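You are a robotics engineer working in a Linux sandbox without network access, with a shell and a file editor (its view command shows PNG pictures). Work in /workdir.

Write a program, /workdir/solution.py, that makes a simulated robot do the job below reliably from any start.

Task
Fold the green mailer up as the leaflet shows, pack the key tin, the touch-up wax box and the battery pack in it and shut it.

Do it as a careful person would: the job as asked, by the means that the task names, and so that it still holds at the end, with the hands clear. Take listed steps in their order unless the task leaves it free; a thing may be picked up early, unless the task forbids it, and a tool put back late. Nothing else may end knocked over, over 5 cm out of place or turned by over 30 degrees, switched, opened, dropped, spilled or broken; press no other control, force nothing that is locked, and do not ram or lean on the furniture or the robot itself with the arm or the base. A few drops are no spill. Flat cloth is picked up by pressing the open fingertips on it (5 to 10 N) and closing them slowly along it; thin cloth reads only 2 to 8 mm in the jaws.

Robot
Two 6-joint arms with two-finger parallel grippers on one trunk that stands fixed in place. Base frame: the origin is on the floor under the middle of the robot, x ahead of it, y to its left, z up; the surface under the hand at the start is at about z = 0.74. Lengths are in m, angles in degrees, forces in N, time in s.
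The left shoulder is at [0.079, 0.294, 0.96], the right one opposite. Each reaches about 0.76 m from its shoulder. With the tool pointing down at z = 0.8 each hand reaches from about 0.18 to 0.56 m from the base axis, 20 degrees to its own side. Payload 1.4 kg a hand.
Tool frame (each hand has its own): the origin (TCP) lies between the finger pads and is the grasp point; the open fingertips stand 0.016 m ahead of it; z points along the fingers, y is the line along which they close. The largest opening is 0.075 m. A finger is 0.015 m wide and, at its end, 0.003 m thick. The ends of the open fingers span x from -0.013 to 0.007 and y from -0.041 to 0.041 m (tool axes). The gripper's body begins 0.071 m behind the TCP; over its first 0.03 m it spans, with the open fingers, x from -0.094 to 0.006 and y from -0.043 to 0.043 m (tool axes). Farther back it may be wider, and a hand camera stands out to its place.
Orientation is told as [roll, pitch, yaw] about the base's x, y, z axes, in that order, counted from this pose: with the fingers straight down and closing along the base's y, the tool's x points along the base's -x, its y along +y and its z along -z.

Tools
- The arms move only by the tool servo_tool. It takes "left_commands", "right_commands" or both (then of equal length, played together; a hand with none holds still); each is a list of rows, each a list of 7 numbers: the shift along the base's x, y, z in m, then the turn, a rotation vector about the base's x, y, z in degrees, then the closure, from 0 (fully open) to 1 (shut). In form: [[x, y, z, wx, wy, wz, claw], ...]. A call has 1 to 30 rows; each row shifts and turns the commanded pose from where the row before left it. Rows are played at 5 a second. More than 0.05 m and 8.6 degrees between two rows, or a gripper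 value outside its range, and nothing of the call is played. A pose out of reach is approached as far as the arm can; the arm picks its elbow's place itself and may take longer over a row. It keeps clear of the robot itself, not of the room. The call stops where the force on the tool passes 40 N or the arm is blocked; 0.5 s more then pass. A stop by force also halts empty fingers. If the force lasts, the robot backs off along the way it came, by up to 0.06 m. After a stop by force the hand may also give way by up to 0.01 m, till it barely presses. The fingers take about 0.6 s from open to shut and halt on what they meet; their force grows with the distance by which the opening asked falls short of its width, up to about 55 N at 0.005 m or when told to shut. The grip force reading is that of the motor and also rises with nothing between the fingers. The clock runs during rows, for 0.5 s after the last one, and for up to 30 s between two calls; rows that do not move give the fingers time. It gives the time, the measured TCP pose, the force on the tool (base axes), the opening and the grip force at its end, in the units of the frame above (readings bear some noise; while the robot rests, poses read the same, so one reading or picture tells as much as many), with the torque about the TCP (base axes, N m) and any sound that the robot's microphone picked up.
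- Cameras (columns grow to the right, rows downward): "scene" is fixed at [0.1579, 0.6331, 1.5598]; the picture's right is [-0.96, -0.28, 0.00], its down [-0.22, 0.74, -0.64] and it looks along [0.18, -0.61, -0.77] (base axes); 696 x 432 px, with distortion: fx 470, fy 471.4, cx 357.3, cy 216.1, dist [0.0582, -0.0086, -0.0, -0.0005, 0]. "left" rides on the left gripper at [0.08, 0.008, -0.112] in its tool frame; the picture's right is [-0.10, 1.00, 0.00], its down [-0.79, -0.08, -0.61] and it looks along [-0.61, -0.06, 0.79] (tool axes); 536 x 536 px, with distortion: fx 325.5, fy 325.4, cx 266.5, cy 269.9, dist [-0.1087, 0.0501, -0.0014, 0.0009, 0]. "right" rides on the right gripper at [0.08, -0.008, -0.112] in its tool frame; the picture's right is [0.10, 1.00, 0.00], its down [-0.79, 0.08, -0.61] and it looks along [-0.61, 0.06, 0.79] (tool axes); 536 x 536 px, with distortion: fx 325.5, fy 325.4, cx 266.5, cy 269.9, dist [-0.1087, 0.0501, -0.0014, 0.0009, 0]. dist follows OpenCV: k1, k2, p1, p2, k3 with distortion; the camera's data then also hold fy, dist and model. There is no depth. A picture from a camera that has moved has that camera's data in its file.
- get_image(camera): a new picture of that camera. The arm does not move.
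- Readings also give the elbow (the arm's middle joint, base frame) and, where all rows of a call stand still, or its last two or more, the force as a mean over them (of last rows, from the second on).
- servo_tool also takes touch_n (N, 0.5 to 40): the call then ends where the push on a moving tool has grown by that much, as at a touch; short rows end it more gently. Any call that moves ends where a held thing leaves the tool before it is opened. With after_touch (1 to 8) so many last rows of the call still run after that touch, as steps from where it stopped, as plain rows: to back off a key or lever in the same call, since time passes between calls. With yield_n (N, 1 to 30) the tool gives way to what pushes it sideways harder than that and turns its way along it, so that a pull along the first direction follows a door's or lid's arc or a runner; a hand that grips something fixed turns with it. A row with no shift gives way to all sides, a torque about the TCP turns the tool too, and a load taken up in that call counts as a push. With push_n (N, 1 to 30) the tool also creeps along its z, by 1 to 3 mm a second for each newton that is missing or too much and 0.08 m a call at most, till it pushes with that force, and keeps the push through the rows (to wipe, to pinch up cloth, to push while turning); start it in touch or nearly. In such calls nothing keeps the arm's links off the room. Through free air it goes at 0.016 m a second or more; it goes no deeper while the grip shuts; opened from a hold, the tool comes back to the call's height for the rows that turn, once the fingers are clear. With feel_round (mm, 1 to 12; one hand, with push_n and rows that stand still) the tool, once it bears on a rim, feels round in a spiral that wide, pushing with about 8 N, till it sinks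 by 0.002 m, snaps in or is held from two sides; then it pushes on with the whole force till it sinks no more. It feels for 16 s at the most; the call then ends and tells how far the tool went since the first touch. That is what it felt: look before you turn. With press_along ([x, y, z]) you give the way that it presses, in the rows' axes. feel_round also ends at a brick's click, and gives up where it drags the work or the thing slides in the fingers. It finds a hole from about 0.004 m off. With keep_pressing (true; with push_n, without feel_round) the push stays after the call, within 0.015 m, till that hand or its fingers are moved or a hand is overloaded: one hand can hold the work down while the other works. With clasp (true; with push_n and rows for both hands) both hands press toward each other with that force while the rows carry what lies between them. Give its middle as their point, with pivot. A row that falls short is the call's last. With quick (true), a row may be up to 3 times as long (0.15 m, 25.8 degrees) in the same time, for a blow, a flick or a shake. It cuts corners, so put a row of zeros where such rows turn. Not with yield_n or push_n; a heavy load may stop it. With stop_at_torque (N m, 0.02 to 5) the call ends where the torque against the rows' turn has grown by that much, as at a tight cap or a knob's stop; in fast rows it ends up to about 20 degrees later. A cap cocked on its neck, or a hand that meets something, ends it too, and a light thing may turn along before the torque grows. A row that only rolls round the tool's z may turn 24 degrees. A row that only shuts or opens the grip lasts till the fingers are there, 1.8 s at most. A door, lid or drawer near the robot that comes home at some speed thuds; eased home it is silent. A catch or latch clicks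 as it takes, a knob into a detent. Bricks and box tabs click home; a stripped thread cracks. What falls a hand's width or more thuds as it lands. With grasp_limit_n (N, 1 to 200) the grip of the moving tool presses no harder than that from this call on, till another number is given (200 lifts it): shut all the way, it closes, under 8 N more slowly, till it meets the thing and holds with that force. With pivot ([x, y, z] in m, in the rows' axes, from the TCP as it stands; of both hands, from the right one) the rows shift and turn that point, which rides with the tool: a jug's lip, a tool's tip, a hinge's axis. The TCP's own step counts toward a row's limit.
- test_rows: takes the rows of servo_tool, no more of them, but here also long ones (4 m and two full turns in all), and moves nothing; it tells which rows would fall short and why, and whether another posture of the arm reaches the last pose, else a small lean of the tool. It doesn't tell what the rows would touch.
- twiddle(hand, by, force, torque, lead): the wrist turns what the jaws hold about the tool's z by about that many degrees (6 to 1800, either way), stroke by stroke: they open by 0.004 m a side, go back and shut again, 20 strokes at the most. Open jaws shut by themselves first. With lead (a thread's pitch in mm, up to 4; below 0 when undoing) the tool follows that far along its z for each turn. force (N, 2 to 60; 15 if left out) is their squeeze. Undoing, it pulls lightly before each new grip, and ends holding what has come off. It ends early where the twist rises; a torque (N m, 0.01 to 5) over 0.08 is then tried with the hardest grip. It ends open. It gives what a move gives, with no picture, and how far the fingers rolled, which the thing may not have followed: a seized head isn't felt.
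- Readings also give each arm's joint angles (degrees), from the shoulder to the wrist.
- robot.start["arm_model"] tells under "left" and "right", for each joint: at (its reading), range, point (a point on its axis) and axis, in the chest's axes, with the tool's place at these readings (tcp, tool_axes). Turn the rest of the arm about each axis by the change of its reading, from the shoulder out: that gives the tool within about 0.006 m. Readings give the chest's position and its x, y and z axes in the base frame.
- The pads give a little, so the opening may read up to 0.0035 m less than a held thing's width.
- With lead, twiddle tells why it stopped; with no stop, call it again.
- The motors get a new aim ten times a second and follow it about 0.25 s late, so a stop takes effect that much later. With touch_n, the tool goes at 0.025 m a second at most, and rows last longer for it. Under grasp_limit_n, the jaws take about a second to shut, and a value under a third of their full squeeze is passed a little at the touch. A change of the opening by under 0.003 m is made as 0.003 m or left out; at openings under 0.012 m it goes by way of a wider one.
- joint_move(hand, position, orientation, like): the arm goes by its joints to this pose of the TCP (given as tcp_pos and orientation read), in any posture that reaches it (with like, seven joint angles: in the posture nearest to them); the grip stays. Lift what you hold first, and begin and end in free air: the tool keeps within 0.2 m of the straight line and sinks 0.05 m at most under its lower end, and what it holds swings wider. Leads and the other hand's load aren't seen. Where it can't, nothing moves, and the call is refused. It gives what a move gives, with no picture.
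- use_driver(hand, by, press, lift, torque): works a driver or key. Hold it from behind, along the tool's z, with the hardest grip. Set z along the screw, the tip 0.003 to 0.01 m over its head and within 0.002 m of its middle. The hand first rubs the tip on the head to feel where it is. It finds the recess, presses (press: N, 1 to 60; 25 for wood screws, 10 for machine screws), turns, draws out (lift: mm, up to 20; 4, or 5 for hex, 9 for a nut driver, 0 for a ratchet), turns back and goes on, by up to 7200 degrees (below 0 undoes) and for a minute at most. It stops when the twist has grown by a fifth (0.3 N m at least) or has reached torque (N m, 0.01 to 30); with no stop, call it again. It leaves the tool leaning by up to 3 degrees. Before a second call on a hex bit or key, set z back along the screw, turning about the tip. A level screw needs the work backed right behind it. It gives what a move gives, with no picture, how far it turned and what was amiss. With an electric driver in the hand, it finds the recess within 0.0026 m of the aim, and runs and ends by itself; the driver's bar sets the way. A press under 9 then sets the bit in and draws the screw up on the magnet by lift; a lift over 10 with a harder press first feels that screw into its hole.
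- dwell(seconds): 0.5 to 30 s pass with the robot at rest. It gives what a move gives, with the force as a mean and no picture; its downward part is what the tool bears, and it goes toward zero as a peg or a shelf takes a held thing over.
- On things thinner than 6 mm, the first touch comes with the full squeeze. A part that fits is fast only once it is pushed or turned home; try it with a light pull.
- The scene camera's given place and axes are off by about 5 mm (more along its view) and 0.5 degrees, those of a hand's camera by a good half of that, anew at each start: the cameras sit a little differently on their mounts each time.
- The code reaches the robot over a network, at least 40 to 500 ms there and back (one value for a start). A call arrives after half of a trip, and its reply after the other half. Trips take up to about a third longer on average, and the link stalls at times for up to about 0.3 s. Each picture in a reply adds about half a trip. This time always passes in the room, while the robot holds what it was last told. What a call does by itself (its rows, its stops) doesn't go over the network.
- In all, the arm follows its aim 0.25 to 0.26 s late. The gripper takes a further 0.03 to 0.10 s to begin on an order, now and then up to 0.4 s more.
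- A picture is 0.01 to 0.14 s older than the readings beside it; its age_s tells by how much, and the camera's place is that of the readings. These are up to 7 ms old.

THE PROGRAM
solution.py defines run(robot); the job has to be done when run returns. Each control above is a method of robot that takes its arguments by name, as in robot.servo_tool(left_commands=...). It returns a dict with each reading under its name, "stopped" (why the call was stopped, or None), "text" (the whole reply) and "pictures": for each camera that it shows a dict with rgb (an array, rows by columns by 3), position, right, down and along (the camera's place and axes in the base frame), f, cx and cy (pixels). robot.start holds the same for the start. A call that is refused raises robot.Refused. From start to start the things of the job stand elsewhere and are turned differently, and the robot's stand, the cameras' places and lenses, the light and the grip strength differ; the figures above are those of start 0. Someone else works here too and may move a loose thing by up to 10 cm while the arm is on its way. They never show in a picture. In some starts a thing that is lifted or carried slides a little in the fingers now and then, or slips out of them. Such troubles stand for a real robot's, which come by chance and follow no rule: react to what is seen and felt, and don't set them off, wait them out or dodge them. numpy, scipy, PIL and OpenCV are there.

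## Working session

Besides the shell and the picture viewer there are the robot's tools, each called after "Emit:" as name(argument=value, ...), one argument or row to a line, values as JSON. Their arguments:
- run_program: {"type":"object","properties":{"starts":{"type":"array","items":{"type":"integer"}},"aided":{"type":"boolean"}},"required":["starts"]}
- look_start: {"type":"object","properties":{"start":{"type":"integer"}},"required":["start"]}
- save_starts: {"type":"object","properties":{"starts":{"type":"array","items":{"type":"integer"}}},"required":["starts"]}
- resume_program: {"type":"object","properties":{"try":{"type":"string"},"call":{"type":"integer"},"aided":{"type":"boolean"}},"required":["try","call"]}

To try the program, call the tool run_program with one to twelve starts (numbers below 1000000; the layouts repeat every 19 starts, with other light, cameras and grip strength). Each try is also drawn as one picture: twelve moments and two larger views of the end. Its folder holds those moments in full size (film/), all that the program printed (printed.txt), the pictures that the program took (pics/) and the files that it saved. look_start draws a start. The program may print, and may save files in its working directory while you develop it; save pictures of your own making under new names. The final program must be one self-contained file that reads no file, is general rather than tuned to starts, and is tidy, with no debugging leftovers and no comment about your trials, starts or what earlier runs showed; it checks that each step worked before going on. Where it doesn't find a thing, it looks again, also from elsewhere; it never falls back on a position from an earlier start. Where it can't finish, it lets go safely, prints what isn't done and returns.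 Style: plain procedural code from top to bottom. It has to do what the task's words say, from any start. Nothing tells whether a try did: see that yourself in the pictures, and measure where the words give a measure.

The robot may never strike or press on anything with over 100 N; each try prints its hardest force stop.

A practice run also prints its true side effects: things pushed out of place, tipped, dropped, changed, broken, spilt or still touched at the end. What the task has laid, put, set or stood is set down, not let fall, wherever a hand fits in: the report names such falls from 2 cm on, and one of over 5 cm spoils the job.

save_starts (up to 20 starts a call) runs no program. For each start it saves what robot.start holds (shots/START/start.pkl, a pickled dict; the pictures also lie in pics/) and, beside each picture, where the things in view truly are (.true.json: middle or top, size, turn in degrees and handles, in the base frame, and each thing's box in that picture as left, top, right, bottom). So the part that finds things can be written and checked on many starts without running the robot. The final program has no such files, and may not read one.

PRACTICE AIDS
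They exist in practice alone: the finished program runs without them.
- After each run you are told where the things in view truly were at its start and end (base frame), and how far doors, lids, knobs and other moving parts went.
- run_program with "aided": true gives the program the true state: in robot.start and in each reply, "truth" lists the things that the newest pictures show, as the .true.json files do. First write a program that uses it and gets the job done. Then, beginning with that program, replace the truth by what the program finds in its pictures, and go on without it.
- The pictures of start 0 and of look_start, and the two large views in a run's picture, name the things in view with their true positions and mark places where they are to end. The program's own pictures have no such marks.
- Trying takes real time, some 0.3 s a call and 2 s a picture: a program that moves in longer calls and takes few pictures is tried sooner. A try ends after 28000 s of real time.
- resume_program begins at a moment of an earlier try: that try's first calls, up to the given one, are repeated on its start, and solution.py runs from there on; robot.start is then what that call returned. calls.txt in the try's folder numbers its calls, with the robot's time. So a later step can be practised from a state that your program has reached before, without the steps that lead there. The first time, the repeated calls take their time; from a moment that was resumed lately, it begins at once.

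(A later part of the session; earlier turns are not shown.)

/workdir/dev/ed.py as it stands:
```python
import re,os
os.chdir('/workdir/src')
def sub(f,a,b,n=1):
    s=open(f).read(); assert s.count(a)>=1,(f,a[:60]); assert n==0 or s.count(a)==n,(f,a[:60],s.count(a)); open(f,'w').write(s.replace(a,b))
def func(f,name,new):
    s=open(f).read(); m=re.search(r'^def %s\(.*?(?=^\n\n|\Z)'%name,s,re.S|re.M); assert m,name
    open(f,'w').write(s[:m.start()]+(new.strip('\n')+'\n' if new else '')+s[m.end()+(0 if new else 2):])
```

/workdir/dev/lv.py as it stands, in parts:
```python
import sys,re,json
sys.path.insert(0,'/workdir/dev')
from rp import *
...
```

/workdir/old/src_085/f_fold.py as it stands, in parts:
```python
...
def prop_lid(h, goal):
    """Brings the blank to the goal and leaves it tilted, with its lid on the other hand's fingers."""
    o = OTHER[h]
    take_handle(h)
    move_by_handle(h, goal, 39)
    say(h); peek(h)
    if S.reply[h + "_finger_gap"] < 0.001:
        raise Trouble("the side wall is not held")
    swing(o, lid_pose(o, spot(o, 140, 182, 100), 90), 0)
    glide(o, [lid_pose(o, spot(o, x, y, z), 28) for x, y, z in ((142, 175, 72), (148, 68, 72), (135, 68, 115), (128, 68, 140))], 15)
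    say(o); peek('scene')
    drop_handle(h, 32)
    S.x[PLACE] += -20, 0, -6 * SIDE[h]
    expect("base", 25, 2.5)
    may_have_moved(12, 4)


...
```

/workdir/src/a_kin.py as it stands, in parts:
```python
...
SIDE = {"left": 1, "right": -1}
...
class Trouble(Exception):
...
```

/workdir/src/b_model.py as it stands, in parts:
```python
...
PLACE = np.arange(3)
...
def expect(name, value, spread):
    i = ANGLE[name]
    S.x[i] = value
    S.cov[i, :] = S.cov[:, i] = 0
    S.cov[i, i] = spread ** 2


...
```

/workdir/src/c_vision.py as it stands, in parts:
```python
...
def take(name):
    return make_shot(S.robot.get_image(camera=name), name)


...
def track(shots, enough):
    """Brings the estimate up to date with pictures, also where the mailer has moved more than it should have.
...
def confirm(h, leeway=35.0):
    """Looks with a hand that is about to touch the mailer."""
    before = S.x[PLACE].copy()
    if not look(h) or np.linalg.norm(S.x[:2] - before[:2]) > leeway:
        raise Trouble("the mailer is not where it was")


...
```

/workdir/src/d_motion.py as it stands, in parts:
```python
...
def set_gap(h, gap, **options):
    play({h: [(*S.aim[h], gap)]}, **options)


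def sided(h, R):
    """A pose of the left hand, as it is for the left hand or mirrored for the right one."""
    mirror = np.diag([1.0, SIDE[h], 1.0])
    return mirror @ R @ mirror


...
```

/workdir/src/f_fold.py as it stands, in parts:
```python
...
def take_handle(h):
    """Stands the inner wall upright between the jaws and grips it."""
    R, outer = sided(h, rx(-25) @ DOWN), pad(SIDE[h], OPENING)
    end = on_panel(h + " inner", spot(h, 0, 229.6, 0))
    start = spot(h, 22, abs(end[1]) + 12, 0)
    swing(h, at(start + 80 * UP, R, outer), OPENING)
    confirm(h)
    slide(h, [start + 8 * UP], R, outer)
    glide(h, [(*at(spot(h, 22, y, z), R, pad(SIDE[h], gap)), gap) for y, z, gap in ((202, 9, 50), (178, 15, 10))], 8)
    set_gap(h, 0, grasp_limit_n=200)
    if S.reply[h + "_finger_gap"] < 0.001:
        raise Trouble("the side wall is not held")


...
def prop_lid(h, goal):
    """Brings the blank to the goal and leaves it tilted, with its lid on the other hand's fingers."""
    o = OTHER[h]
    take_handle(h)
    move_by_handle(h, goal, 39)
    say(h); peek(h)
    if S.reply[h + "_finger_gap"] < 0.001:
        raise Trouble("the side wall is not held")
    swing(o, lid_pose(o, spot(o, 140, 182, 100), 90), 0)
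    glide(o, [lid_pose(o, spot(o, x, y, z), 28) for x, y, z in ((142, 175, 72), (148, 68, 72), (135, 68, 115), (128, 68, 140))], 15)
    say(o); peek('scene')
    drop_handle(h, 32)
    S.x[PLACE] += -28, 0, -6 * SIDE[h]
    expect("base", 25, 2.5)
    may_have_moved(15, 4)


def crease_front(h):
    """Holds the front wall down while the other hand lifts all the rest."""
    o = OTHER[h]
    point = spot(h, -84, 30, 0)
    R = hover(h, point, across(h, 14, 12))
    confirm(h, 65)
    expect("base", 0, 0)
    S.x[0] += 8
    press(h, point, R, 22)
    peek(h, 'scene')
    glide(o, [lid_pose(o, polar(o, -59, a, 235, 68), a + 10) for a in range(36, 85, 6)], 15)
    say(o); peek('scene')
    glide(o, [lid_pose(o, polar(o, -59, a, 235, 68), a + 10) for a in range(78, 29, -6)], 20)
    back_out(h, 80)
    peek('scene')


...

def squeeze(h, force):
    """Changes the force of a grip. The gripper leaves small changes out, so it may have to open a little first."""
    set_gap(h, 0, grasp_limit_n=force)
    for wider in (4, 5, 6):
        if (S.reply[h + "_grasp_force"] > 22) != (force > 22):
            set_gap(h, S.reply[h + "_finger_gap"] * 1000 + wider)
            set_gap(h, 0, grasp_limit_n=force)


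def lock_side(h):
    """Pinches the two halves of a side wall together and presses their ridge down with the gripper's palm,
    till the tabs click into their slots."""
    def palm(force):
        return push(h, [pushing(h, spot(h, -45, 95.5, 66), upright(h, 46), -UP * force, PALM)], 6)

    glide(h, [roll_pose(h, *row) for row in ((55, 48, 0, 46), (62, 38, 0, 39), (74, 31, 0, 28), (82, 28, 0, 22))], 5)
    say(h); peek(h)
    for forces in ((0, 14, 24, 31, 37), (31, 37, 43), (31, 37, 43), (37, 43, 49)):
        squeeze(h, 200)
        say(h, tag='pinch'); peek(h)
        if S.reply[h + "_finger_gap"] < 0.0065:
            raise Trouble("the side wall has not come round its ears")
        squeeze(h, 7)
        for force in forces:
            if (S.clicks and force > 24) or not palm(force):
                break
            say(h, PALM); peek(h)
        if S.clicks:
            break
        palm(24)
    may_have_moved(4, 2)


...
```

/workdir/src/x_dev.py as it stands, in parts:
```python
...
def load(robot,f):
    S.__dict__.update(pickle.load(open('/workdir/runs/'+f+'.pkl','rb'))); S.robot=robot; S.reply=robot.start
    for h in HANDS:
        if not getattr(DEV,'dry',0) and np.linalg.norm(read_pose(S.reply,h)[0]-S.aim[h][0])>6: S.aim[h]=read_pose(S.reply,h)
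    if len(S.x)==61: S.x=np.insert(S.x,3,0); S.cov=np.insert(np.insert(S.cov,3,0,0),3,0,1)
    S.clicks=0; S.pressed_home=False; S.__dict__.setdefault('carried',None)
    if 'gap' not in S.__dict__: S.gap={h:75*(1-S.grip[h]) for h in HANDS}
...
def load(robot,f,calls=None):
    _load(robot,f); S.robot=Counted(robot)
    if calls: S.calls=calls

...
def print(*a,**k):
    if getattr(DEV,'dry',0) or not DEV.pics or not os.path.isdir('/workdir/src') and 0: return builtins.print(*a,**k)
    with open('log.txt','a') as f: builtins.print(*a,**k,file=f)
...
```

```bash
cd /workdir; for r in runs/087_start*; do echo "--- $r"; awk '/bending the left side.s end up t/{f=1} f' $r/log.txt | cut -c1-300 | sed 's/  */ /g; s/\[ /[/g' | head -34; done
```

```text
--- runs/087_start159
== DONE bending the left side's end up t 200.1 call 132
 #26 l t204 167/199 d[2 0 0] box[309 4 2] T[303 4 2] 
 POS taken base[-7 -29 2] lid[172 -30 2] left lid wing[175 80 2] left front ear[-95 94 2] right outer wall[-8 -159 2] left outer wall[-6 101 1] left inner wall[-6 158 27] grip 11.1 0.0038
 l t212 aim[22. 173.5 17.1] at[20.1 160.5 27.9] F[1. 2. 12.] gap3.8
 l t216 aim[-21.1 173.3 104.2] at[-25.8 172.3 103.3] F[3. -1. -1.] gap2.9
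 TRUE Linn=53 Lout=6 Ltop=7 Rinn=28 Rtop=1 x=343 y=16 yaw=-4 tilt=25
 POS tilted base[-55 -8 53] left lid wing[118 83 131] left front ear[-124 121 20] right outer wall[-69 -138 49] left outer wall[-44 121 59] left inner wall[-52 172 91] grip 6.9 0.0029
 r t220 aim[140. -182. 100.] at[140.9 -182.3 100.1] F[-4. 0. 2.] gap0.0
 TRUE back=-3 lid=-2 x=341 tilt=22
 POS beside base[-57 -7 50] lid[111 -27 109] right lid wing[101 -137 103] left lid wing[122 83 116] tuck flap[192 -36 135] left front ear[-128 123 24] left outer wall[-46 122 59] left inner wall[-53 172 92] grip 7.3 0.0029
 r t223 aim[148. -68. 72.] at[148. -69. 73.2] F[-4. 0. 3.] gap0.0
 TRUE 
 POS under base[-58 -7 50] lid[108 -28 112] right lid wing[96 -137 107] left lid wing[121 82 118] tuck flap[188 -39 139] left front ear[-128 125 23] left outer wall[-46 123 59] left inner wall[-53 173 92] grip 6.7 0.0029
 r t226 aim[128. -68. 140.] at[129.3 -68.7 137.8] F[6. 0. -4.] gap0.0
 TRUE back=2 Linn=55 Lout=8 lid=1 Rwin=3 x=336 yaw=-7 tilt=24
 POS up base[-62 -7 65] lid[97 -28 143] right lid wing[80 -138 149] left lid wing[116 80 138] tuck flap[173 -39 182] left front ear[-125 124 24] left outer wall[-44 122 63] left inner wall[-50 173 93] grip 6.8 0.0029
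 POS dropped base[-64 -7 58] lid[95 -38 134] right lid wing[69 -145 145] left lid wing[121 68 125] tuck flap[169 -53 173] left front ear[-117 126 12] left outer wall[-34 118 46] left inner wall[-26 184 56] grip 0.1 0.04
 #27 l t232 44/79 d[15 -5 -2] box[350 23 -11] T[333 17 -12] tilt24 
 l t236 aim[-112. 43.9 -7.8] at[-87. 32.2 1.5] F[-0. -0. 14.] gap0.0
 TRUE back=9 front=27 Linn=30 Lout=1 Ltop=1 lid=6 Rwin=5 x=342 yaw=-9 tilt=27
 r t241 aim[-34.4 -68. 235.1] at[-32.2 -68.1 236.6] F[-0. -1. -0.] gap0.0
 TRUE back=7 front=81 x=297 y=22 tilt=81
 TRUE back=1 front=36 lid=1 Rwin=2 x=334 y=16 yaw=-11 tilt=35
 l t251 aim[-61.5 66.1 -20.4] at[-22.7 47.3 -0.1] F[0. -1. 15.] gap0.0
 109 r t254 aim[16. -61. 116.4] at[20.9 -60.5 119.4] F[3. 2. -0.] gap0.0
 TRUE back=100 front=33 lid=6 x=337 y=14 yaw=-17 tilt=0
 #28 l t259 93/113 d[6 5 1] box[343 16 -17] T[336 15 -18] back=47/49 Rwin=2
 #29 l t262 109/130 d[3 2 0] box[342 16 -17] T[335 15 -18] 
 l t273 aim[25.6 192.6 -5.7] at[16.9 162.6 22.3] F[2. 3. 29.] gap2.3
 TRUE back=47 Linn=60 Ltop=-1 lid=1 x=324 y=-5 yaw=-19
 !! 280.0 stopped in row 30 (right hand): the force on the tool passed its limit {}
 149 r t280 aim[4.7 -61.6 39.5] at[4.7 -61.6 39.5] F[1. -3. 8.] gap0.0
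 TRUE back=143 Lbe=-15 Linn=54 Ltop=5 Rbe=-15 x=320
 #30 lrlr t300 785/983 d[-2 24 1] box[391 -5 4] T[385 -6 3] front=33 back=71 Lbe=-3 Linn=31
--- runs/087_start226
== DONE bending the left side's end up t 217.3 call 138
 #29 l t221 163/195 d[2 0 -1] box[301 46 -8] T[307 45 -8] 
 POS taken base[4 -26 2] lid[184 -25 2] left lid wing[185 85 2] left front ear[-85 96 2] right outer wall[5 -156 2] left outer wall[5 105 1] left inner wall[5 162 25] grip 6.9 0.0083
 l t230 aim[22. 173.5 17.1] at[20.4 168.3 23.5] F[-2. 2. 9.] gap8.3
 l t234 aim[-21.1 173.3 104.2] at[-27.2 171.9 102.1] F[3. 2. -0.] gap2.2
 TRUE Linn=56 Ltop=8 Rinn=27 Rtop=1 x=368 y=34 yaw=0 tilt=33
 POS tilted base[-30 -11 63] left lid wing[126 93 159] left front ear[-102 112 17] right outer wall[-35 -141 63] left outer wall[-26 118 63] left inner wall[-40 170 89] grip 39.3 0.0022
 r t238 aim[140. -182. 100.] at[140.9 -183.3 98.4] F[-2. -0. 3.] gap0.0
 TRUE Linn=52 Lout=5 x=372 tilt=30
 POS beside base[-27 -13 60] lid[127 -17 150] right lid wing[126 -127 150] left front ear[-101 111 16] right outer wall[-31 -143 59] left outer wall[-25 117 62] left inner wall[-40 169 90] grip 39.6 0.0022
 r t242 aim[148. -68. 72.] at[148.5 -67.8 71.5] F[-7. -1. 4.] gap0.0
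 TRUE 
 POS under base[-27 -13 60] lid[127 -17 151] right lid wing[125 -128 151] tuck flap[201 -20 194] left front ear[-101 111 16] left outer wall[-25 117 62] left inner wall[-39 169 90] grip 39.3 0.0022
 r t245 aim[128. -68. 140.] at[127. -67.7 136.3] F[7. 0. -5.] gap0.0
 TRUE Linn=54 Rwin=3 x=369
 POS up base[-29 -11 65] lid[124 -18 158] right lid wing[118 -128 163] left lid wing[131 93 155] tuck flap[196 -20 203] left front ear[-99 112 16] left outer wall[-23 118 64] left inner wall[-38 170 91] grip 39.4 0.0022
 POS dropped base[-36 -10 68] lid[129 -25 136] right lid wing[110 -131 160] left lid wing[149 81 114] tuck flap[208 -33 169] left front ear[-98 114 12] right outer wall[-59 -136 95] left outer wall[-14 115 42] left inner wall[-9 182 43] grip 0.1 0.0402
 #30 l t253 28/70 d[0 -13 0] box[369 53 -7] T[361 35 -9] tilt25 
 l t256 aim[-112.5 43.3 -7.6] at[-86.7 32.5 1.7] F[-0. -1. 17.] gap0.0
 TRUE back=8 front=33 Linn=29 Lout=2 Ltop=1 lid=3 Rwin=10 x=373 yaw=-2 tilt=33
 r t262 aim[-34.4 -68. 235.1] at[-26.3 -68.8 232.5] F[7. 1. -2.] gap0.0
 TRUE front=82 lid=5 x=329 yaw=-4 tilt=82
 TRUE back=1 front=37 lid=1 Rwin=2 x=367 tilt=36
 l t272 aim[-62.1 65. -20.1] at[-14.4 43.9 3.5] F[2. -1. 16.] gap0.0
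 108 r t276 aim[16. -60.7 116.2] at[22.2 -59.7 118.9] F[5. 0. -0.] gap0.0
 TRUE back=103 front=30 lid=5 x=372 y=29 yaw=-13 tilt=0
 #31 l t281 95/111 d[-1 18 -1] box[367 33 -13] T[371 30 -13] front=32/30 Linn=32/28 Rwin=4/2
 #32 l t285 114/134 d[2 1 -1] box[366 33 -13] T[370 30 -13] Linn=30
 l t296 aim[25.3 192.6 -6. ] at[19.7 166.3 15.7] F[-1. -1. 20.] gap3.7
 TRUE back=50 Linn=58 Lout=-0 lid=1 x=363 y=15
 !! 303.0 stopped in row 30 (right hand): the force on the tool passed its limit {}
 150 r t303 aim[5.1 -59. 38.8] at[5.1 -59. 38.8] F[-0. -2. 9.] gap0.0
 TRUE back=143 Lbe=-14 Linn=52 Ltop=6 Rbe=-14 x=359 y=13 yaw=-15
 #33 lrlr t325 757/961 d[-3 10 1] box[390 28 3] T[395 28 3] front=31 back=72 lid=-1/1 Lbe=-4 Linn=30 Rbe=-4/-3
--- runs/087_start233
== DONE bending the left side's end up t 161.7 call 118
 #25 l t165 170/200 d[3 1 0] box[338 8 3] T[339 9 3] 
 POS taken base[-1 -28 2] lid[179 -29 2] left lid wing[180 82 2] right front ear[-91 -149 2] left front ear[-90 93 2] right outer wall[-1 -158 2] left outer wall[0 101 1] left inner wall[0 157 27] grip 12.0 0.004
 l t174 aim[22. 173.5 17.1] at[19.2 161.4 28.9] F[1. 3. 12.] gap4.0
 l t177 aim[-21.1 173.3 104.2] at[-26.1 171.9 103.6] F[4. -2. -1.] gap2.9
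 TRUE Linn=53 Lout=6 Ltop=7 Rinn=25 Rtop=1 x=350 y=16 yaw=-3 tilt=25
 POS tilted base[-48 -8 53] left lid wing[125 85 130] left front ear[-118 120 19] right outer wall[-60 -138 50] left outer wall[-38 120 58] left inner wall[-47 172 90] grip 6.0 0.0029
 r t180 aim[140. -182. 100.] at[142.2 -181.9 100.3] F[-1. -1. 2.] gap0.0
 TRUE back=-3 lid=-2 x=348 tilt=22
 POS beside base[-50 -8 49] lid[119 -25 107] right lid wing[110 -135 100] left lid wing[129 85 113] tuck flap[200 -34 131] left front ear[-123 121 24] left outer wall[-40 121 58] left inner wall[-47 172 91] grip 6.6 0.0029
 r t183 aim[148. -68. 72.] at[151.9 -66.9 72.8] F[-5. -1. 2.] gap0.0
 TRUE 
 POS under base[-51 -7 49] lid[116 -27 109] right lid wing[106 -137 104] left lid wing[128 83 115] tuck flap[197 -36 135] left front ear[-123 122 23] left outer wall[-40 121 58] left inner wall[-47 173 91] grip 6.3 0.0029
 r t185 aim[128. -68. 140.] at[129.1 -68.2 137.1] F[6. 0. -3.] gap0.0
 TRUE back=2 Linn=55 lid=1 Rwin=2 x=342 yaw=-7 tilt=24
 POS up base[-56 -7 64] lid[103 -28 142] right lid wing[87 -137 148] left lid wing[121 81 137] tuck flap[179 -37 181] left front ear[-120 123 23] left outer wall[-39 121 61] left inner wall[-45 173 91] grip 5.3 0.0029
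 POS dropped base[-55 -7 59] lid[104 -37 135] right lid wing[79 -144 146] left lid wing[130 70 124] tuck flap[179 -51 173] left front ear[-109 126 12] right outer wall[-86 -133 71] left outer wall[-26 119 46] left inner wall[-18 184 55] grip 0.1 0.0399
 #26 l t192 52/74 d[13 -3 -2] box[351 21 -11] T[342 17 -11] tilt24 
 l t194 aim[-112. 44. -8.] at[-87. 31.2 2.6] F[0. -1. 16.] gap0.0
 TRUE back=9 front=27 Linn=30 Lout=1 Ltop=1 lid=5 Rwin=4 x=351 tilt=28
 r t199 aim[-34.4 -68. 235.1] at[-30.9 -67.9 235.7] F[6. 1. -1.] gap0.0
 TRUE back=7 front=82 Rwin=6 x=307 y=22 yaw=-9 tilt=82
 TRUE back=1 front=36 lid=1 Rwin=2 x=345 y=17 tilt=35
 l t209 aim[-61.5 66.3 -20.5] at[-22.4 45.7 1.1] F[-0. 0. 17.] gap0.0
 109 r t213 aim[16.1 -61. 116.5] at[21.4 -59.4 118.4] F[4. 1. -1.] gap0.0
 TRUE back=102 front=33 lid=6 x=348 y=14 yaw=-16 tilt=0
 #27 l t217 90/110 d[5 6 1] box[347 13 -16] T[347 14 -16] Rwin=2
 #28 l t220 114/136 d[4 2 1] box[346 13 -17] T[346 14 -17] 
 l t232 aim[25.2 192.6 -5.8] at[18.3 164.4 20.7] F[1. 2. 29.] gap3.6
 TRUE back=48 Linn=58 Ltop=-1 lid=1 x=337 y=-6 yaw=-18
 !! 238.4 stopped in row 30 (right hand): the force on the tool passed its limit {}
 148 r t238 aim[6.3 -58. 39.6] at[6.3 -58. 39.6] F[2. -2. 9.] gap0.0
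 TRUE back=144 Lbe=-16 Linn=54 Ltop=5 Rbe=-16 x=334
 #29 lrlr t258 768/965 d[-2 21 1] box[391 -3 4] T[391 0 4] front=33 back=71 lid=-0 Lbe=-4 Linn=30 Rbe=-5/-3
```

```bash
cd /workdir; cat > dev/gf.py <<'E'
import sys,glob,pickle,re,numpy as np
for pre in sys.argv[1:]:
  for run in sorted(glob.glob(f'/workdir/runs/{pre}*')):
    try: L=pickle.load(open(run+'/log.pkl','rb'))
    except Exception: continue
    txt=open(run+'/log.txt').read()
    m=re.search(r"left side's end up t ([\d.]+)",txt); n=re.search(r"raising the back wall t ([\d.]+)",txt)
    if not m or not n: continue
    seq=[(r['time'],r['left_finger_gap']*1000,r['left_grasp_force']) for a,r in L if float(m.group(1))<r['time']<float(n.group(1))]
    out=[];prev=False
    for t,g,f in seq:
        on=1.2<g<12
        if on: out.append(f"{g:.1f}/{f:.0f}")
        elif prev: out.append('|')
        prev=on
    tilt=re.findall(r"tilt=(\d+)",txt)[:1]; back=re.findall(r"back=(1[345]\d)",txt)[:1]
    print(run[-12:],tilt,back,' '.join(out)[:190])
E
python3 dev/gf.py 087 085 079 076
```

```text
087_start159 ['25'] ['143'] 10.8/8 3.8/11 2.9/7 2.9/7 2.9/7 2.9/7 | 10.4/5 3.2/14 2.3/58 2.2/57 2.2/57 2.2/57 2.2/57 2.2/57 |
087_start226 ['33'] ['143'] 8.7/8 8.3/7 2.2/39 2.2/40 2.2/39 2.2/39 | 10.6/3 3.2/12 3.7/14 3.2/11 3.0/11 3.0/11 3.0/10 3.2/11 |
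087_start233 ['25'] ['144'] 10.9/8 4.0/12 2.9/6 2.9/7 2.9/6 2.9/5 | 9.9/4 2.7/18 3.6/22 2.7/17 2.7/17 2.7/16 2.7/17 3.2/19 |
085_start138 ['31'] ['143'] 10.9/6 2.8/17 2.5/14 2.8/15 2.5/14 | 10.4/1 2.5/22 2.8/24 2.5/21 2.5/21 2.5/21 2.5/21 2.8/21 |
085_start142 ['32'] ['148'] 9.6/8 3.0/19 2.7/17 2.7/17 2.7/17 | 10.5/1 2.7/17 3.3/20 3.0/19 3.3/19 3.3/20 3.3/20 2.7/17 |
085_start156 ['17'] ['149'] 11.0/7 3.8/10 2.9/6 2.9/6 2.9/6 | 9.2/3 2.5/22 2.9/24 2.9/24 2.9/24 2.9/24 2.9/24 2.5/22 |
085_start159 ['19'] ['144'] 11.0/9 4.3/14 2.9/6 2.2/57 2.2/57 | 11.9/12 4.7/17 2.2/57 2.2/57 2.2/57 | 11.3/16 6.7/15 2.2/57 2.2/57 2.2/57 | 9.4/6 2.5/22 3.2/26 2.5/22 2.5/22 2.5/22 2.5/22 2.9/24 |
085_start161 ['27'] ['143'] 10.8/4 3.4/9 2.9/7 2.9/7 2.8/7 | 9.8/3 2.7/17 3.2/20 2.7/17 2.7/17 2.7/17 2.7/17 2.8/18 |
085_start165 ['38'] ['148'] 11.1/6 2.1/56 2.1/56 2.1/56 2.1/56 | 9.9/4 2.7/16 2.7/16 | 11.4/8 3.0/16 2.4/57 2.4/56 2.4/57 2.4/56 2.4/56 2.1/56 |
085_start213 ['32'] ['146'] 11.2/12 6.5/12 2.0/50 2.0/50 2.0/50 | 10.2/4 3.1/14 4.1/19 3.1/14 3.1/13 3.1/13 3.1/13 3.1/15 |
085_start218 ['30'] ['142'] 11.6/8 3.3/15 2.7/12 2.7/13 2.7/12 | 10.4/5 3.1/12 2.4/52 2.1/52 2.1/52 2.1/52 2.1/53 2.2/52 |
085_start222 ['35'] ['147'] 10.5/3 2.9/11 2.7/11 2.9/12 2.7/11 | 10.3/1 2.7/12 3.2/14 3.2/14 3.2/15 3.2/14 3.2/14 2.7/11 |
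085_start223 ['37'] ['147'] 7.7/4 2.2/43 2.2/44 2.2/43 2.2/43 | 10.6/4 2.5/21 3.1/24 3.1/24 3.1/23 3.1/24 3.1/24 2.5/20 |
079_start217 ['33'] ['147'] 9.4/11 8.9/10 2.2/56 2.2/56 2.2/56 | 10.7/6 3.6/13 2.4/56 2.3/56 2.3/55 2.3/56 2.3/56 |
079_start218 ['26'] ['143'] 11.2/6 3.4/10 2.7/8 2.9/8 2.7/6 | 10.1/3 2.7/14 3.7/19 2.7/14 2.7/14 2.7/14 2.7/15 |
079_start221 ['33'] ['147'] 11.4/8 3.2/12 2.9/11 2.8/10 2.8/11 | 9.4/2 2.6/18 3.1/19 3.0/19 3.1/19 3.1/19 3.1/20 |
079_start223 ['38'] ['147'] 7.6/4 2.2/59 2.0/59 2.0/59 2.0/59 | 10.3/2 2.2/58 2.2/58 2.2/59 2.2/59 2.2/60 2.2/59 |
076_start153 ['31'] ['147'] 10.4/6 3.2/15 2.8/13 2.8/13 2.8/13 | 9.6/2 2.4/20 3.2/22 3.2/22 3.2/22 3.2/22 3.2/22 |
076_start156 ['33'] ['144'] 11.7/12 3.1/21 2.5/18 2.5/18 2.5/18 | 10.3/1 2.9/11 3.4/14 2.9/12 2.9/11 2.9/11 2.9/11 |
076_start163 ['31'] ['149'] 10.4/7 3.2/13 2.9/10 2.9/10 2.6/10 | 7.5/4 2.3/56 2.3/56 2.3/56 2.3/55 2.3/56 2.3/56 |
076_start203 ['35'] ['144'] 10.9/7 2.8/16 2.5/15 2.8/14 2.5/15 | 10.9/4 2.2/56 2.2/56 2.2/56 2.2/56 2.2/56 2.2/56 |
076_start210 ['36'] ['147'] 9.7/4 2.5/17 2.5/17 2.5/17 2.5/17 | 9.7/1 2.5/16 3.2/20 3.1/19 3.2/19 3.2/19 3.2/20 |
076_start211 ['31'] ['144'] 10.6/5 3.4/14 2.7/11 2.9/11 2.7/10 | 8.3/4 2.1/58 2.1/57 2.1/58 2.1/58 2.1/58 2.1/58 |
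```

```bash
cd /workdir; python3 - <<'E'
import cv2,numpy as np
fs=[('087_start226',30),('085_start165',29),('079_start223',26),('079_start217',26),('087_start233',26),('085_start159',44)]
ims=[cv2.imread(f'/workdir/runs/{r}/o{n:03d}.jpg') for r,n in fs]
for im,(r,n) in zip(ims,fs): cv2.putText(im,r,(4,16),0,.55,(0,255,255),2)
cv2.imwrite('/workdir/v/a.png',np.vstack([np.hstack(ims[:3]),np.hstack(ims[3:])]))
E
```

```text
(no output)
```

View /workdir/v/a.png

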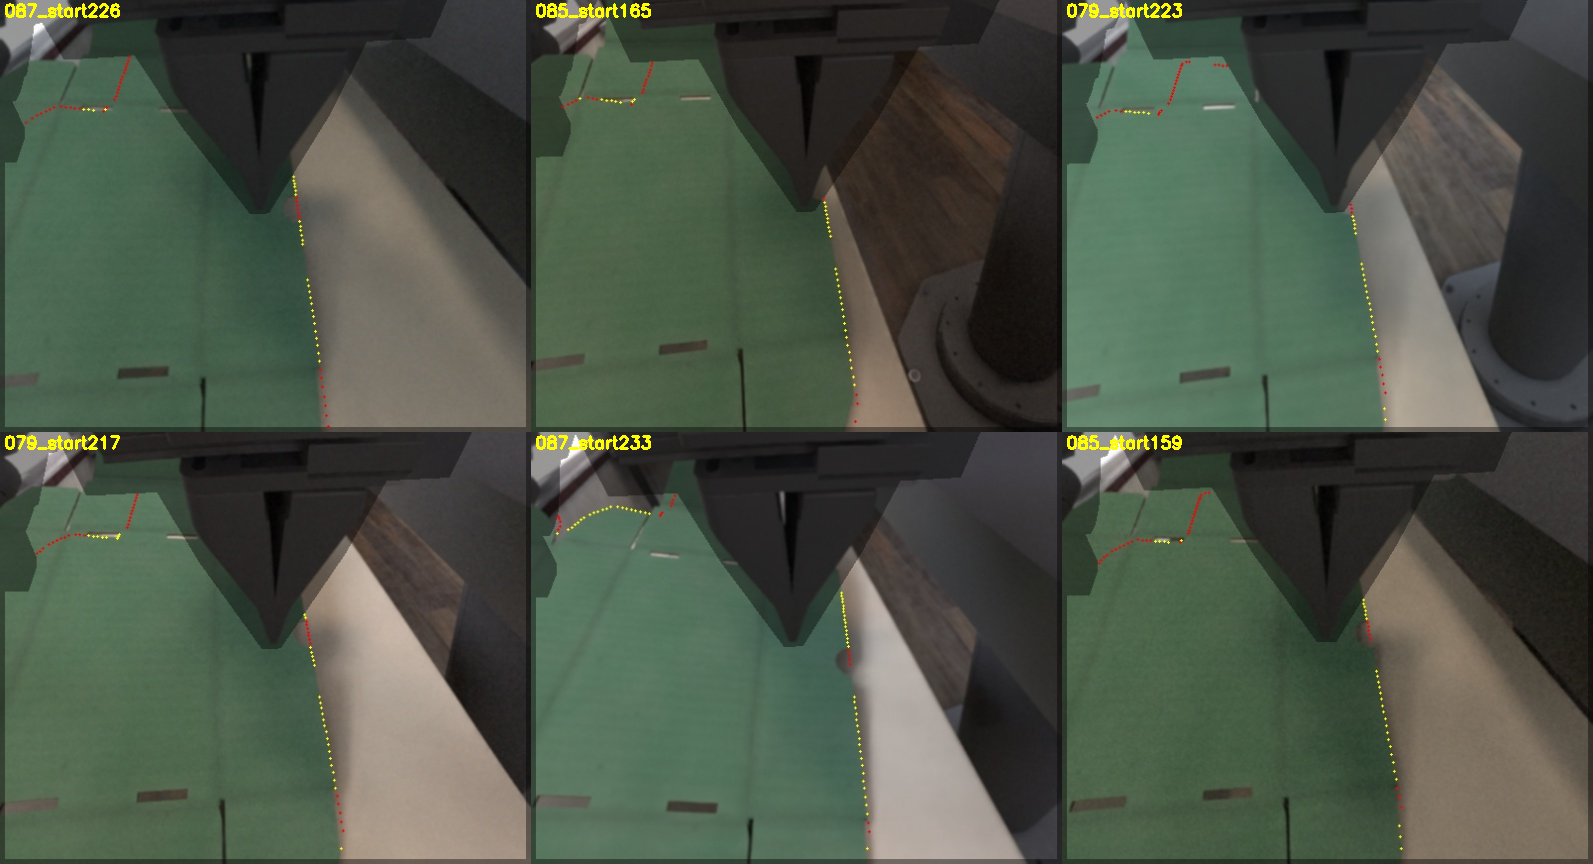

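```bash
cd /workdir/src; python3 - <<'E'
import sys; sys.path.insert(0,'/workdir/dev')
from ed import *
sub('f_fold.py','''((202, 9, 50), (178, 15, 10))], 8)
    set_gap(h, 0, grasp_limit_n=200)''','''((202, 9, 50), (178, 15, 10))], 8)
    squeeze(h, 200)''')
sub('f_fold.py','S.x[PLACE] += -28, 0, -6 * SIDE[h]','S.x[PLACE] += -20, 0, -6 * SIDE[h]')
sub('f_fold.py','''    confirm(h, 65)
    expect("base", 0, 0)''','''    if not track([take(h)], 0.26):
        raise Trouble("the mailer's front edge is not in sight")
    expect("base", 0, 0)''')
s=open('f_fold.py').read()
a=s.index('def squeeze'); b=s.index('def lock_side')
blk=s[a:b]; open('f_fold.py','w').write(s[:a]+s[b:])
sub('d_motion.py','def sided(h, R):',blk+'def sided(h, R):')
E
cat g_pack.py h_close.py
```

```text
# ---------------------------------------------------------------- moving and packing the things

GRIP_HEIGHT = 6.5
PACKING_LEANS = (27, 18, 35)
ALL_LEANS = PACKING_LEANS + (8, 45, -4, -16, -26)


def list_things():
    """Each thing with its size, its colour, and its place across the box with the hand's roll there."""
    return [SimpleNamespace(name=name, size=size, colour=colour, slot=slot, roll=roll, ways_to_lie=[size], place=None, packed=False)
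            for name, size, colour, slot, roll in (("key tin", (70, 42, 16), "red", 45, 8),
                                                   ("touch-up wax box", (85, 32, 16), "red", -44, -8),
                                                   ("battery pack", (52, 30, 18), "yellow", -1, 0))]


def footprint(size, places):
    return placed(block(*(np.linspace(-0.5, 0.5, 4) * length for length in size[:2]), (0,)), np.atleast_2d(places))


def grip_pose(place, size, lean):
    R = rz(place[2]) @ ry(-lean) @ DOWN
    return vec(*place[:2], TABLE + max(GRIP_HEIGHT, size[2] - 14)) - R @ TIP, R


def room_for(h, place, size, lean):
    p, R = grip_pose(place, size, lean)
    return min(ease(h, (p, R)), ease(h, (p + 80 * UP, R)), clearances(h, [(p, R, OPENING)])[0] - 8)


def best_grip(h, place, size, leans):
    """The room that the best grip on a thing leaves the hand, with that grip's way round and lean."""
    grips = [(room_for(h, place + [0, 0, half_turn], size, lean), half_turn, lean) for half_turn in (0, 180) for lean in leans]
    return max(grips, key=lambda grip: min(grip[0], 9) + grip[0] / 50 - abs(grip[2] - 27) / 10)


def hand_for(thing):
    return "left" if thing.place[1] > np.clip(S.x[1], -20, 20) else "right"


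def may_have_tipped(thing):
    length, width, height = thing.ways_to_lie[0]
    thing.ways_to_lie[1:] = (length, height, width), (width, height, length)


def look_closely(h, thing):
    """Corrects a thing's place from the hand over it. Tells how far it lay from where it was taken to be."""
    before, shot = thing.place, take(h)
    if not spot_thing(shot, thing, before, 130, 0.45):
        may_have_tipped(thing)
        if not spot_thing(shot, thing, before, 130, 0.45):
            raise Trouble("the %s is not where it was" % thing.name)
    thing.place[2] = before[2] + (thing.place[2] - before[2] + 90) % 180 - 90
    return np.linalg.norm(thing.place - before)


def reaching_axes(h, point):
    """Tool axes for the fingertips to stand at a point, leaning aside as far as it takes to clear the mailer."""
    heading = np.arctan2(point[1] - 300 * SIDE[h], point[0] - 60) / RAD
    options = [rx(-aside * SIDE[h]) @ rz(heading + yaw * SIDE[h]) @ ry(-10) @ DOWN
               for aside, yaw in ((0, 0), (25, 0), (45, 0), (45, 40), (55, 15))]
    return max((leaned(h, (point - R @ TIP, R))[1] for R in options),
               key=lambda R: min(12, *clearances(h, [(point - R @ TIP, R, 0), (point - 120 * R[:, 2], R, OPENING)])))


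def pull_closer(h, thing):
    """Draws a thing that can't be gripped where it lies toward an easier place, under the shut fingers.
    They press on its far half, since it would tip over its near edge otherwise."""
    way = unit(vec(S.x[0] + 119, S.x[1] + 260 * SIDE[h], 0) - vec(*thing.place[:2], 0))

    def top(pulled=0.0):
        return vec(*thing.place[:2], TABLE + thing.size[2] + 1) + (pulled - 14) * way

    R = reaching_axes(h, top())
    swing(h, (top() - 120 * R[:, 2], R), OPENING)
    look_closely(h, thing)
    axes = mailer_frame()[1]
    glide(h, [(top() + 15 * UP - 35 * R[:, 2], R, 0)] + [
        pushing(h, in_mailer_frame(top(pulled)), axes.T @ R, (pull * way - force * UP) @ axes)
        for pulled, pull, force in ((0, 0, 0), (0, 0, 5), (0, 0, 10), (6, 3, 10), (65, 3, 10))], 10)
    say(h)
    back_out(h)
    thing.place = thing.place + 52 * way
    set_gap(h, OPENING)
    look_closely(h, thing)


def pick(h, thing, leans):
    """Takes a thing across its width and lifts it clear of the others. Gives the hand's lean."""
    for _ in range(6):
        room, half_turn, lean = best_grip(h, thing.place, thing.size, leans)
        if room < 3:
            pull_closer(h, thing)
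            continue
        thing.place[2] += half_turn
        p, R = grip_pose(thing.place, thing.size, lean)
        swing(h, (p + 80 * UP, R), OPENING)
        if look_closely(h, thing) < 12:
            break
    else:
        raise Trouble("the %s can't be gripped where it lies" % thing.name)
    p, R = grip_pose(thing.place, thing.size, lean)
    glide(h, [(p + 30 * UP, R, min(thing.size[1] + 30, OPENING)), (p, R)], 15)
    set_gap(h, 0, grasp_limit_n=25)
    say(h)
    if S.reply[h + "_finger_gap"] < 0.005:
        raise Trouble("the %s is not where it was" % thing.name)
    S.carried = thing
    check_held(h)
    carry(h, line(h, [(p + 40 * UP, R)], 15))
    return lean


def check_held(h):
    thing = S.carried
    if abs(S.reply[h + "_finger_gap"] * 1000 + 1 - thing.size[1]) > 5:
        may_have_tipped(thing)
        thing.place[:2], S.carried = true_pose(h)[0][:2], None
        raise Trouble("the %s is not held" % thing.name)


def carry(h, rows):
    """Moves with a thing in the jaws, and checks that it is still there."""
    done = play({h: rows})
    check_held(h)
    if not done:
        raise Trouble("the hand was stopped with the %s" % S.carried.name)


def release(h):
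    set_gap(h, S.carried.size[1] + 6)
    S.carried = None


def in_the_way(size, places, route, margin=0):
    """Which places of a thing the blank touches on its route, or the hands at their work on it."""
    points = footprint(vec(*size) + 2 * margin, places)
    hit = np.zeros(points.shape[:2], bool)
    for start, end in zip(route, route[1:]):
        for place in np.linspace(start, end, 8):
            x, y, _ = np.moveaxis((points - [*place[:2], 0]) @ rz(place[2]), -1, 0)
            lid = end is not route[-1] or np.array_equal(place, start)
            hit |= (np.abs(y) < np.interp(x, (-137, -136, -76, -75, 75, 76, 235, 236, 305, 306),
                                          (-1, 164, 164, 244, 244, 164, 156, 100, 100, -1))) & (lid | (x < 165))
    for place, width in zip(route[1:], (38, 48)):
        x, y, _ = np.moveaxis(points - [*place[:2], 0], -1, 0)
        hit |= (np.abs(x - 12) < width) & (np.abs(y) < 305)
    return hit.any(1)


def free_place(h, thing, lean, route):
    """The nearest place on the table at which a thing is out of the way and easy to take again."""
    places = block(np.arange(260, 591 - thing.size[0] / 2, 8.0), route[-1][1] + SIDE[h] * np.arange(180, 400, 8.0), (0,))
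    margin = table_margin(footprint(thing.size, places)).min(1)
    cost = np.linalg.norm(places[:, :2] - thing.place[:2], axis=1) + 6 * np.maximum(35 - margin, 0)
    cost += 2000 * in_the_way(thing.size, places, route, 6)
    for other in S.things:
        if other is not thing:
            apart = np.abs(footprint(other.size, other.place)[0, :, None, :2] - places[:, :2]) - vec(*thing.size[:2]) / 2
            cost += 40 * np.maximum(-(apart - [14, 30]).max(2).min(0), 0)
    for i in np.argsort(cost):
        if margin[i] > 12 and min(room_for(h, places[i], thing.size, a) for a in (lean, 27)) > 6:
            return places[i]
    raise Trouble("there is no room for the %s" % thing.name)


def put_down(h, place, lean):
    thing = S.carried
    p, R = grip_pose(place, thing.size, lean)
    carry(h, arc(h, [(p + 40 * UP, R)]))
    carry(h, line(h, [(p + z * UP, R) for z in (25, 12, 6, 2, -2)]))
    release(h)
    thing.place = place
    glide(h, [(p + 25 * UP, R), (p + 80 * UP, R, OPENING)], 20)
    look_closely(h, thing)


def set_aside(thing, route):
    h = hand_for(thing)
    lean = pick(h, thing, ALL_LEANS)
    put_down(h, free_place(h, thing, lean, route), lean)


def lies_in_box(thing):
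    return thing.place is not None and (np.abs(in_mailer_frame(vec(*thing.place[:2], TABLE))) < [50, 80, 1]).all()


def floor_shown(shot, thing):
    """How much of the box's green floor shows where the thing should lie. The front wall hides its near half."""
    top = block(np.linspace(0.15, 0.4, 5), np.linspace(-0.3, 0.3, 5), (1,)) * thing.size + CARD * UP
    green, cover = shown_at([shot], [shot.green], placed(top, thing.place[None]))
    return green.sum() / max(cover.sum(), 1)


def pack(thing):
    h = hand_for(thing)
    swing(OTHER[h], far_pose(OTHER[h]))
    if best_grip(h, thing.place, thing.size, PACKING_LEANS)[0] < 5:
        set_aside(thing, [S.x[PLACE]])
    lean = pick(h, thing, PACKING_LEANS)
    R = rx(thing.roll) @ ry(-max(lean, 26)) @ DOWN
    point = vec(4, thing.slot, CARD + max(GRIP_HEIGHT, thing.size[2] - 14) + thing.size[1] / 2 * abs(np.sin(thing.roll * RAD)))
    p, axes = true_pose(h)
    out = max(265 - abs(in_mailer_frame(p)[1]), 0)
    carry(h, line(h, [(p + mailer_frame()[1] @ spot(h, 0, out, 0), axes)]))
    beside = at(spot(h, -15, 250, 55), R)
    carry(h, arc(h, [beside]))
    carry(h, line(h, [at(spot(h, -20, 170, 98), R)]))
    try:
        confirm(h)
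    except Trouble:
        carry(h, line(h, [beside]))
        put_down(h, thing.place, lean)
        raise
    carry(h, line(h, [at(vec(-20, thing.slot, 98), R)]))
    look(h)
    carry(h, line(h, [at(point + vec(-8, 0, 62), R), at(point + 12 * UP, R)], 20))
    carry(h, line(h, [at(point - 2 * UP, R)], 5))
    say(h)
    release(h)
    slide(h, [point + 25 * UP, vec(-20, thing.slot * 0.8, 95)], R, step=25)
    origin, axes = mailer_frame()
    thing.place = vec(*(origin + axes @ point)[:2], S.x[2])
    set_gap(h, OPENING)
    shot = take(h)
    slide(h, [spot(h, -25, 200, 115)], R)
    if floor_shown(shot, thing) > 0.7:
        find_things([thing])


# ---------------------------------------------------------------- shutting

def sideways(h, away=0.0):
    """Tool axes for the jaws to go round the standing lid from the side. Farther off, the tool turns a little
    to spare the wrist."""
    return sided(h, rz(2 + away / 9)) @ across(h, 0, 65 - away / 12)


def lid_grip(h, away=0.0):
    return at(on_panel("lid", spot(h, 176, 68, 0)) - away * sideways(h)[:, 2], sideways(h, away))


def hold_lid(h):
    """Pinches the lid across the flat wing."""
    swing(h, lid_grip(h, 100), 40)
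    confirm(h)
    glide(h, [lid_grip(h, 85), lid_grip(h)], 20)
    set_gap(h, 0, grasp_limit_n=200)
    may_have_moved(4, 1.5)
    say(h); peek(h)


def release_lid(h):
    p, R = true_pose(h)
    glide(h, [(p, R), (p, R, 40), (p - 70 * R[:, 2], R)], 20)


def bend(h, panel, hinge, out, length, reach, most):
    """Pushes a wing or the flap forward round its crease with one finger. Past square, the other finger
    closes in behind the lid."""
    R, start = sideways(h), np.clip(angle(panel) - 20, 0, 72)

    def pose(a, away=0.0, share=1.0):
        angles, gap = {panel: a}, 58 if a < 98 else reach * np.sin(a * RAD) + 8
        point, behind = (on_panel(panel, hinge + reach * out - d * UP, angles)
                         for d in (away + 2 + 3 * np.cos(a * RAD / 2) ** 2, 99))
        force = unit(point - behind) * share * crease_moment(a) * length / 190 / reach
        return (*pushing(h, point, R, force, pad(-SIDE[h], gap)), gap)

    p, axes, _ = pose(start, 19, 0)
    swing(h, (p - 70 * axes[:, 2], mailer_frame()[1] @ sideways(h, 110)), 58)
    confirm(h)
    glide(h, [pose(start, 19, 0)], 20)
    glide(h, [pose(a) for a in np.arange(most, start, -9)[::-1]], 12)
    say(h); peek(h)
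    if most < 120:
        glide(h, [pose(a, 3, 0) for a in (80, 65, 50, 35)], 15)


def fold_flap(h, most):
    """Folds the flap only so far that its spring will press it against the front wall, which keeps the lid shut."""
    hold_lid(OTHER[h])
    bend(h, "flap", spot(h, 236.3, 20, 0), vec(1, 0, 0), 165, 42, most)
    expect("flap", 58, 8)
    back_out(h, 80)
    release_lid(OTHER[h])


def fold_wing(h):
    """Pinches a wing flat against the lid, so that it will spring back to a little past square."""
    hinge, out = spot(h, 166, 87.2, 0), spot(h, 0, 1, 0)
    bend(h, h + " wing", hinge, out, 105, 36, 135)
    glide(h, [(*at(on_panel("lid", hinge - 26 * out + (gap / 2 - 6) * UP), sideways(h)), gap) for gap in (38, 30, 22, 14)], 12)
    set_gap(h, 0, grasp_limit_n=200)
    say(h); peek(h)
    expect(h + " wing", 100, 5)
    may_have_moved(4, 1.5)


def release_wing(h):
    """Opens the jaws round the lid and the wing, which springs back, and draws the hand off."""
    p, R = true_pose(h)
    forward = mailer_frame()[1] @ vec(-1, 0, 0)
    glide(h, [(p, R)] + [(p + forward * (gap / 2 - 6), R, gap) for gap in (14, 34, 54, 72)]
          + [(p + mailer_frame()[1] @ spot(h, -30, 110, 20), R)], 20)


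def fold_wings():
    """One hand holds the lid while the other folds its wing, and then by that wing's pinch."""
    h = "right" if angle("right wing") > angle("left wing") + 20 else "left"
    hold_lid(OTHER[h])
    fold_wing(h)
    release_lid(OTHER[h])
    fold_wing(OTHER[h])
    for h in HANDS:
        release_wing(h)
    may_have_moved(6, 3)


def lid_force(point, moment, toward_hinge=0.0):
    """The force at a point of the lid that turns it down with this moment."""
    lever = (point - on_panel("lid", vec(122.1, 0, 0))) * [1, 0, 1]
    return ry(-90) @ unit(lever) * moment / np.linalg.norm(lever) - unit(lever) * toward_hinge


def ridge_pose(h, slope, flap, toward_hinge, away=0.0):
    """The hand's pose astride the flap's crease, with one fingertip on the lid and one on the flap. Till the flap
    is square, the finger stays far out on it, or the lid would give way instead. A push toward the lid's hinge
    keeps the fingers from sliding off. On a steep lid the jaws stand askew, which spares the wrist."""
    angles, shy = {"lid": slope, "flap": flap}, np.interp(flap, (90, 112), (1, 0))
    ridge = on_panel("lid", vec(236.3, 0, -HALF_CARD), angles)
    behind = on_panel("lid", vec(np.interp(flap, (60, 100), (209, 187)), 0, -HALF_CARD - 2 * shy), angles)
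    before = on_panel("flap", vec(273 + 10 * shy, 0, -HALF_CARD), angles)
    span = behind - before
    back = np.arctan2(span[2], span[0]) / RAD
    z = across(h, max(back, np.interp(slope, (0, 20), (-12, -26))), np.interp(slope, (35, 60), (54, 45)))[:, 2]
    span[1] = -span @ z / z[1]
    gap, y = min(np.linalg.norm(span), OPENING), SIDE[h] * unit(span)
    middle = ridge + (behind - ridge) * gap / np.linalg.norm(span) - unit(span) * gap / 2
    force = lid_force(middle, 0.92 * crease_moment(slope, S.lid_rest), toward_hinge)
    pose = pushing(h, middle + away * ry(-back) @ UP, np.c_[np.cross(y, z), y, z], force, vec(6, 0, 16))
    return (*pose, gap - 2 * (gap < 70))


def follow_lid(h):
    """Pushes the lid on with the finger that lies on it, while the other one rises over the front wall."""
    def pose(slope, back, gap, moment):
        point = on_panel("lid", vec(187, 0, -HALF_CARD), {"lid": slope})
        return (*pushing(h, point, across(h, back, 45), lid_force(point, moment), vec(6, SIDE[h] * gap / 2, 16)), gap)

    for row in ((70, 12, 56, 400), (78, 2, 64, 520), (85, -4, 75, 640)):
        push(h, [pose(*row)], 5)
        say(h); peek(OTHER[h])
    ease_off(h, 10 * UP, 70 * UP)


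def behind_box(h, x, y):
    return at(spot(h, x, y, 55), sided(h, rz(2) @ rx(-66) @ DOWN), vec(6, 0, 16))


def tuck_flap():
    """Squeezes the flap toward the lid, and lowers the two till the flap's end is behind the front wall.
    With a lid that already leans far forward this would push the box away, so the other hand then backs it."""
    h = "left" if S.x[2] > 0 else "right"
    o, S.lid_rest = OTHER[h], np.clip(angle("lid"), 0, 48)
    backed = S.lid_rest > 18

    def lower(*stages):
        for slope, flap, force in stages:
            paths = {h: line(h, [ridge_pose(h, max(slope, S.lid_rest), flap, force)], 5)}
            if backed:
                paths[o] = line(o, [behind_box(o, 63 - 1.6 * force, 15)], 6)
            move(paths)
            say(h); peek(o)

    if backed:
        swing(o, behind_box(o, 82, 140), 0)
        glide(o, [behind_box(o, 82, 15), behind_box(o, 62, 15)], 20)
    else:
        swing(o, rest_pose(o, 85), OPENING)
    p, R, _ = ridge_pose(h, S.lid_rest, 60, 0, 32)
    swing(h, (p - 60 * R[:, 2], ry(-8) @ R), OPENING)
    confirm(h)
    glide(h, [ridge_pose(h, S.lid_rest, 60, 0, away) for away in (32, 10)], 15)
    lower((4, 62, 2), (8, 71, 3.2), (12, 81, 4.7), (14, 91, 6.2), (17, 102, 8.6), (21, 112, 10.3))
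    expect("lid", max(20, S.lid_rest), 9)
    expect("flap", 105, 14)
    if not backed:
        may_have_moved(6, 2)
        confirm(o)
        if angle("flap") < 103 or angle("lid") > 31:
            raise Trouble("the flap is not bent far enough")
    lower((33, 112, 6.6), (43, 112, 4.2), (52, 112, 2.9), (60, 112, 1.9), (68, 112, 1.7))
    follow_lid(h)
    expect("lid", 86, 8)
    expect("flap", 92, 5)
    may_have_moved(10, 3)
    if backed:
        ease_off(o, vec(15, 0, 0), spot(o, 15, 60, 60))


def press_lid(h):
    def pose(slope, moment):
        point = on_panel("lid", vec(212, 0, -5), {"lid": slope})
        return pushing(h, point, across(h, 8, 25), lid_force(point, moment))

    start = min(angle("lid"), 88)
    p, R = pose(start, 0)
    swing(OTHER[h], far_pose(OTHER[h]))
    swing(h, (p + 50 * UP, R), 0)
    confirm(h)
    glide(h, [(p + 8 * UP, R)], 20)
    push(h, [pose(slope, 950) for slope in np.linspace(start, 91, 4)] + [pose(91, 1400)], 5)
    say(h); peek(h)
    S.pressed_home = tip_place(h)[2] < 66
    ease_off(h, 10 * UP, 70 * UP)
    expect("lid", 90, 2)
    expect("flap", 90, 2)
    may_have_moved(4, 2)
```

```bash
cd /workdir; ls runs/086_start230/pics | grep png | sed 's/.png//' | sed -n 18,42p | tr '\n' ' '; echo; ls runs/086_start233/pics | grep png | sed 's/.png//' | awk -F_ '$1>400 && $1<470' | tr '\n' ' '; echo;  ls runs/086_start231/pics | grep png | sed 's/.png//' | sed -n 18,42p | tr '\n' ' '; python3 - <<'E'
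import pickle,glob,re
for run in sorted(glob.glob('/workdir/runs/085_*'))[:10]:
    L=pickle.load(open(run+'/log.pkl','rb')); out=[]; prev={'left':False,'right':False}
    for a,r in L:
        for h in prev:
            g,f=r[h+'_finger_gap']*1000,r[h+'_grasp_force']; on=f>5 and g>1.2
            if on and not prev[h]: out.append(f"{h[0]}{g:.0f}/{f:.0f}")
            prev[h]=on
    print(run[-3:],' '.join(out))
E
```

```text
038_left 039_right 042_left 043_right 045_left 054_scene 056_left 057_right 060_left 061_right 064_left 074_left 076_right 086_right 088_scene 090_left 091_right 094_left 095_right 099_left 103_right 112_left 113_right 115_left 116_right 
402_left 403_right 405_left 406_right 409_left 415_left 416_right 418_scene 420_left 421_right 424_left 431_left 433_left 439_left 443_right 451_right 453_right 459_right 463_right 
038_left 039_right 042_right 044_right 051_scene 053_left 057_right 065_left 066_right 068_scene 072_left 077_right 086_left 087_right 089_left 090_right 094_right 099_left 107_left 108_right 111_left 112_right 114_left 127_left 139_left 138 l41/22 r31/21 l11/6 l2/22 l2/29 l2/29 r8/44 r8/41 r10/18 r11/6 r10/7 l3/37 r9/39 l8/48 l41/21 r31/22 r29/21 l3/34 r2/56 r2/56 l5/56 r4/56 r50/7
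142 l10/8 l3/17 l3/52 l2/31 l2/32 r8/39 r10/5 r9/37 l10/51 l9/6 l41/22 r31/21 r29/22 l3/50 r2/52 r2/52 l6/26 r5/52 l3/40 r50/6
156 l41/22 r30/24 l11/7 l2/22 l2/30 l2/33 r9/35 r9/16 l2/50 r9/35 l9/34 l9/9 l41/25 r31/24 r29/23 l3/50 r2/50 r2/50 l6/7 l6/5 r5/51 r49/6
159 l41/21 l11/9 l12/12 l11/16 l9/6 l3/35 l2/30 l2/29 r22/7 r9/37 l10/49 l41/22 r31/22 r29/21 r29/21 l3/37 r2/58 r2/56 l5/57 r5/57 l3/35 r59/11
161 l3/9 l3/17 l3/42 l2/32 l2/32 r8/51 r9/37 l10/35 l9/5 l41/22 r31/24 r29/24 l3/50 r2/52 r2/52 l6/52 r5/52 l3/40 r51/12
165 l11/6 l3/16 l11/8 l3/34 l2/29 l2/28 r22/5 r9/6 l3/37 r9/40 l9/40 l9/5 l8/56 l41/21 l41/22 r32/21 r29/21 l3/37 r2/56 r2/56 l6/56 r5/56 l3/34 r52/22
213 l42/22 l42/25 r30/22 r30/23 l11/12 l3/14 l3/50 l2/31 l2/30 r8/38 r10/6 r11/6 r10/7 l3/50 r9/36 l10/48 l41/24 r31/24 r29/21 l3/50 r2/50 r2/50 l6/19 r5/50 l3/50 r58/15
218 l12/8 l3/12 l3/52 l2/32 l2/32 r22/8 r8/53 r9/37 l9/44 l41/21 r31/25 r29/25 r2/52 l3/50 r2/52 l5/34 r6/10 l53/22
222 l3/11 l3/12 l2/29 l2/29 r8/54 r9/38 l10/55 l41/20 l41/22 r31/21 r29/21 l3/36 r2/56 r2/56 l5/56 r5/56 l3/37 r51/14
223 r30/22 l2/43 l2/21 l3/36 l2/30 l2/31 r21/6 r9/41 l21/6 l8/46 l10/7 l10/21 l41/21 r31/22 r31/21 r29/20 l2/36 r2/59 r2/59 l6/18 r6/59 l2/36 r50/10
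```

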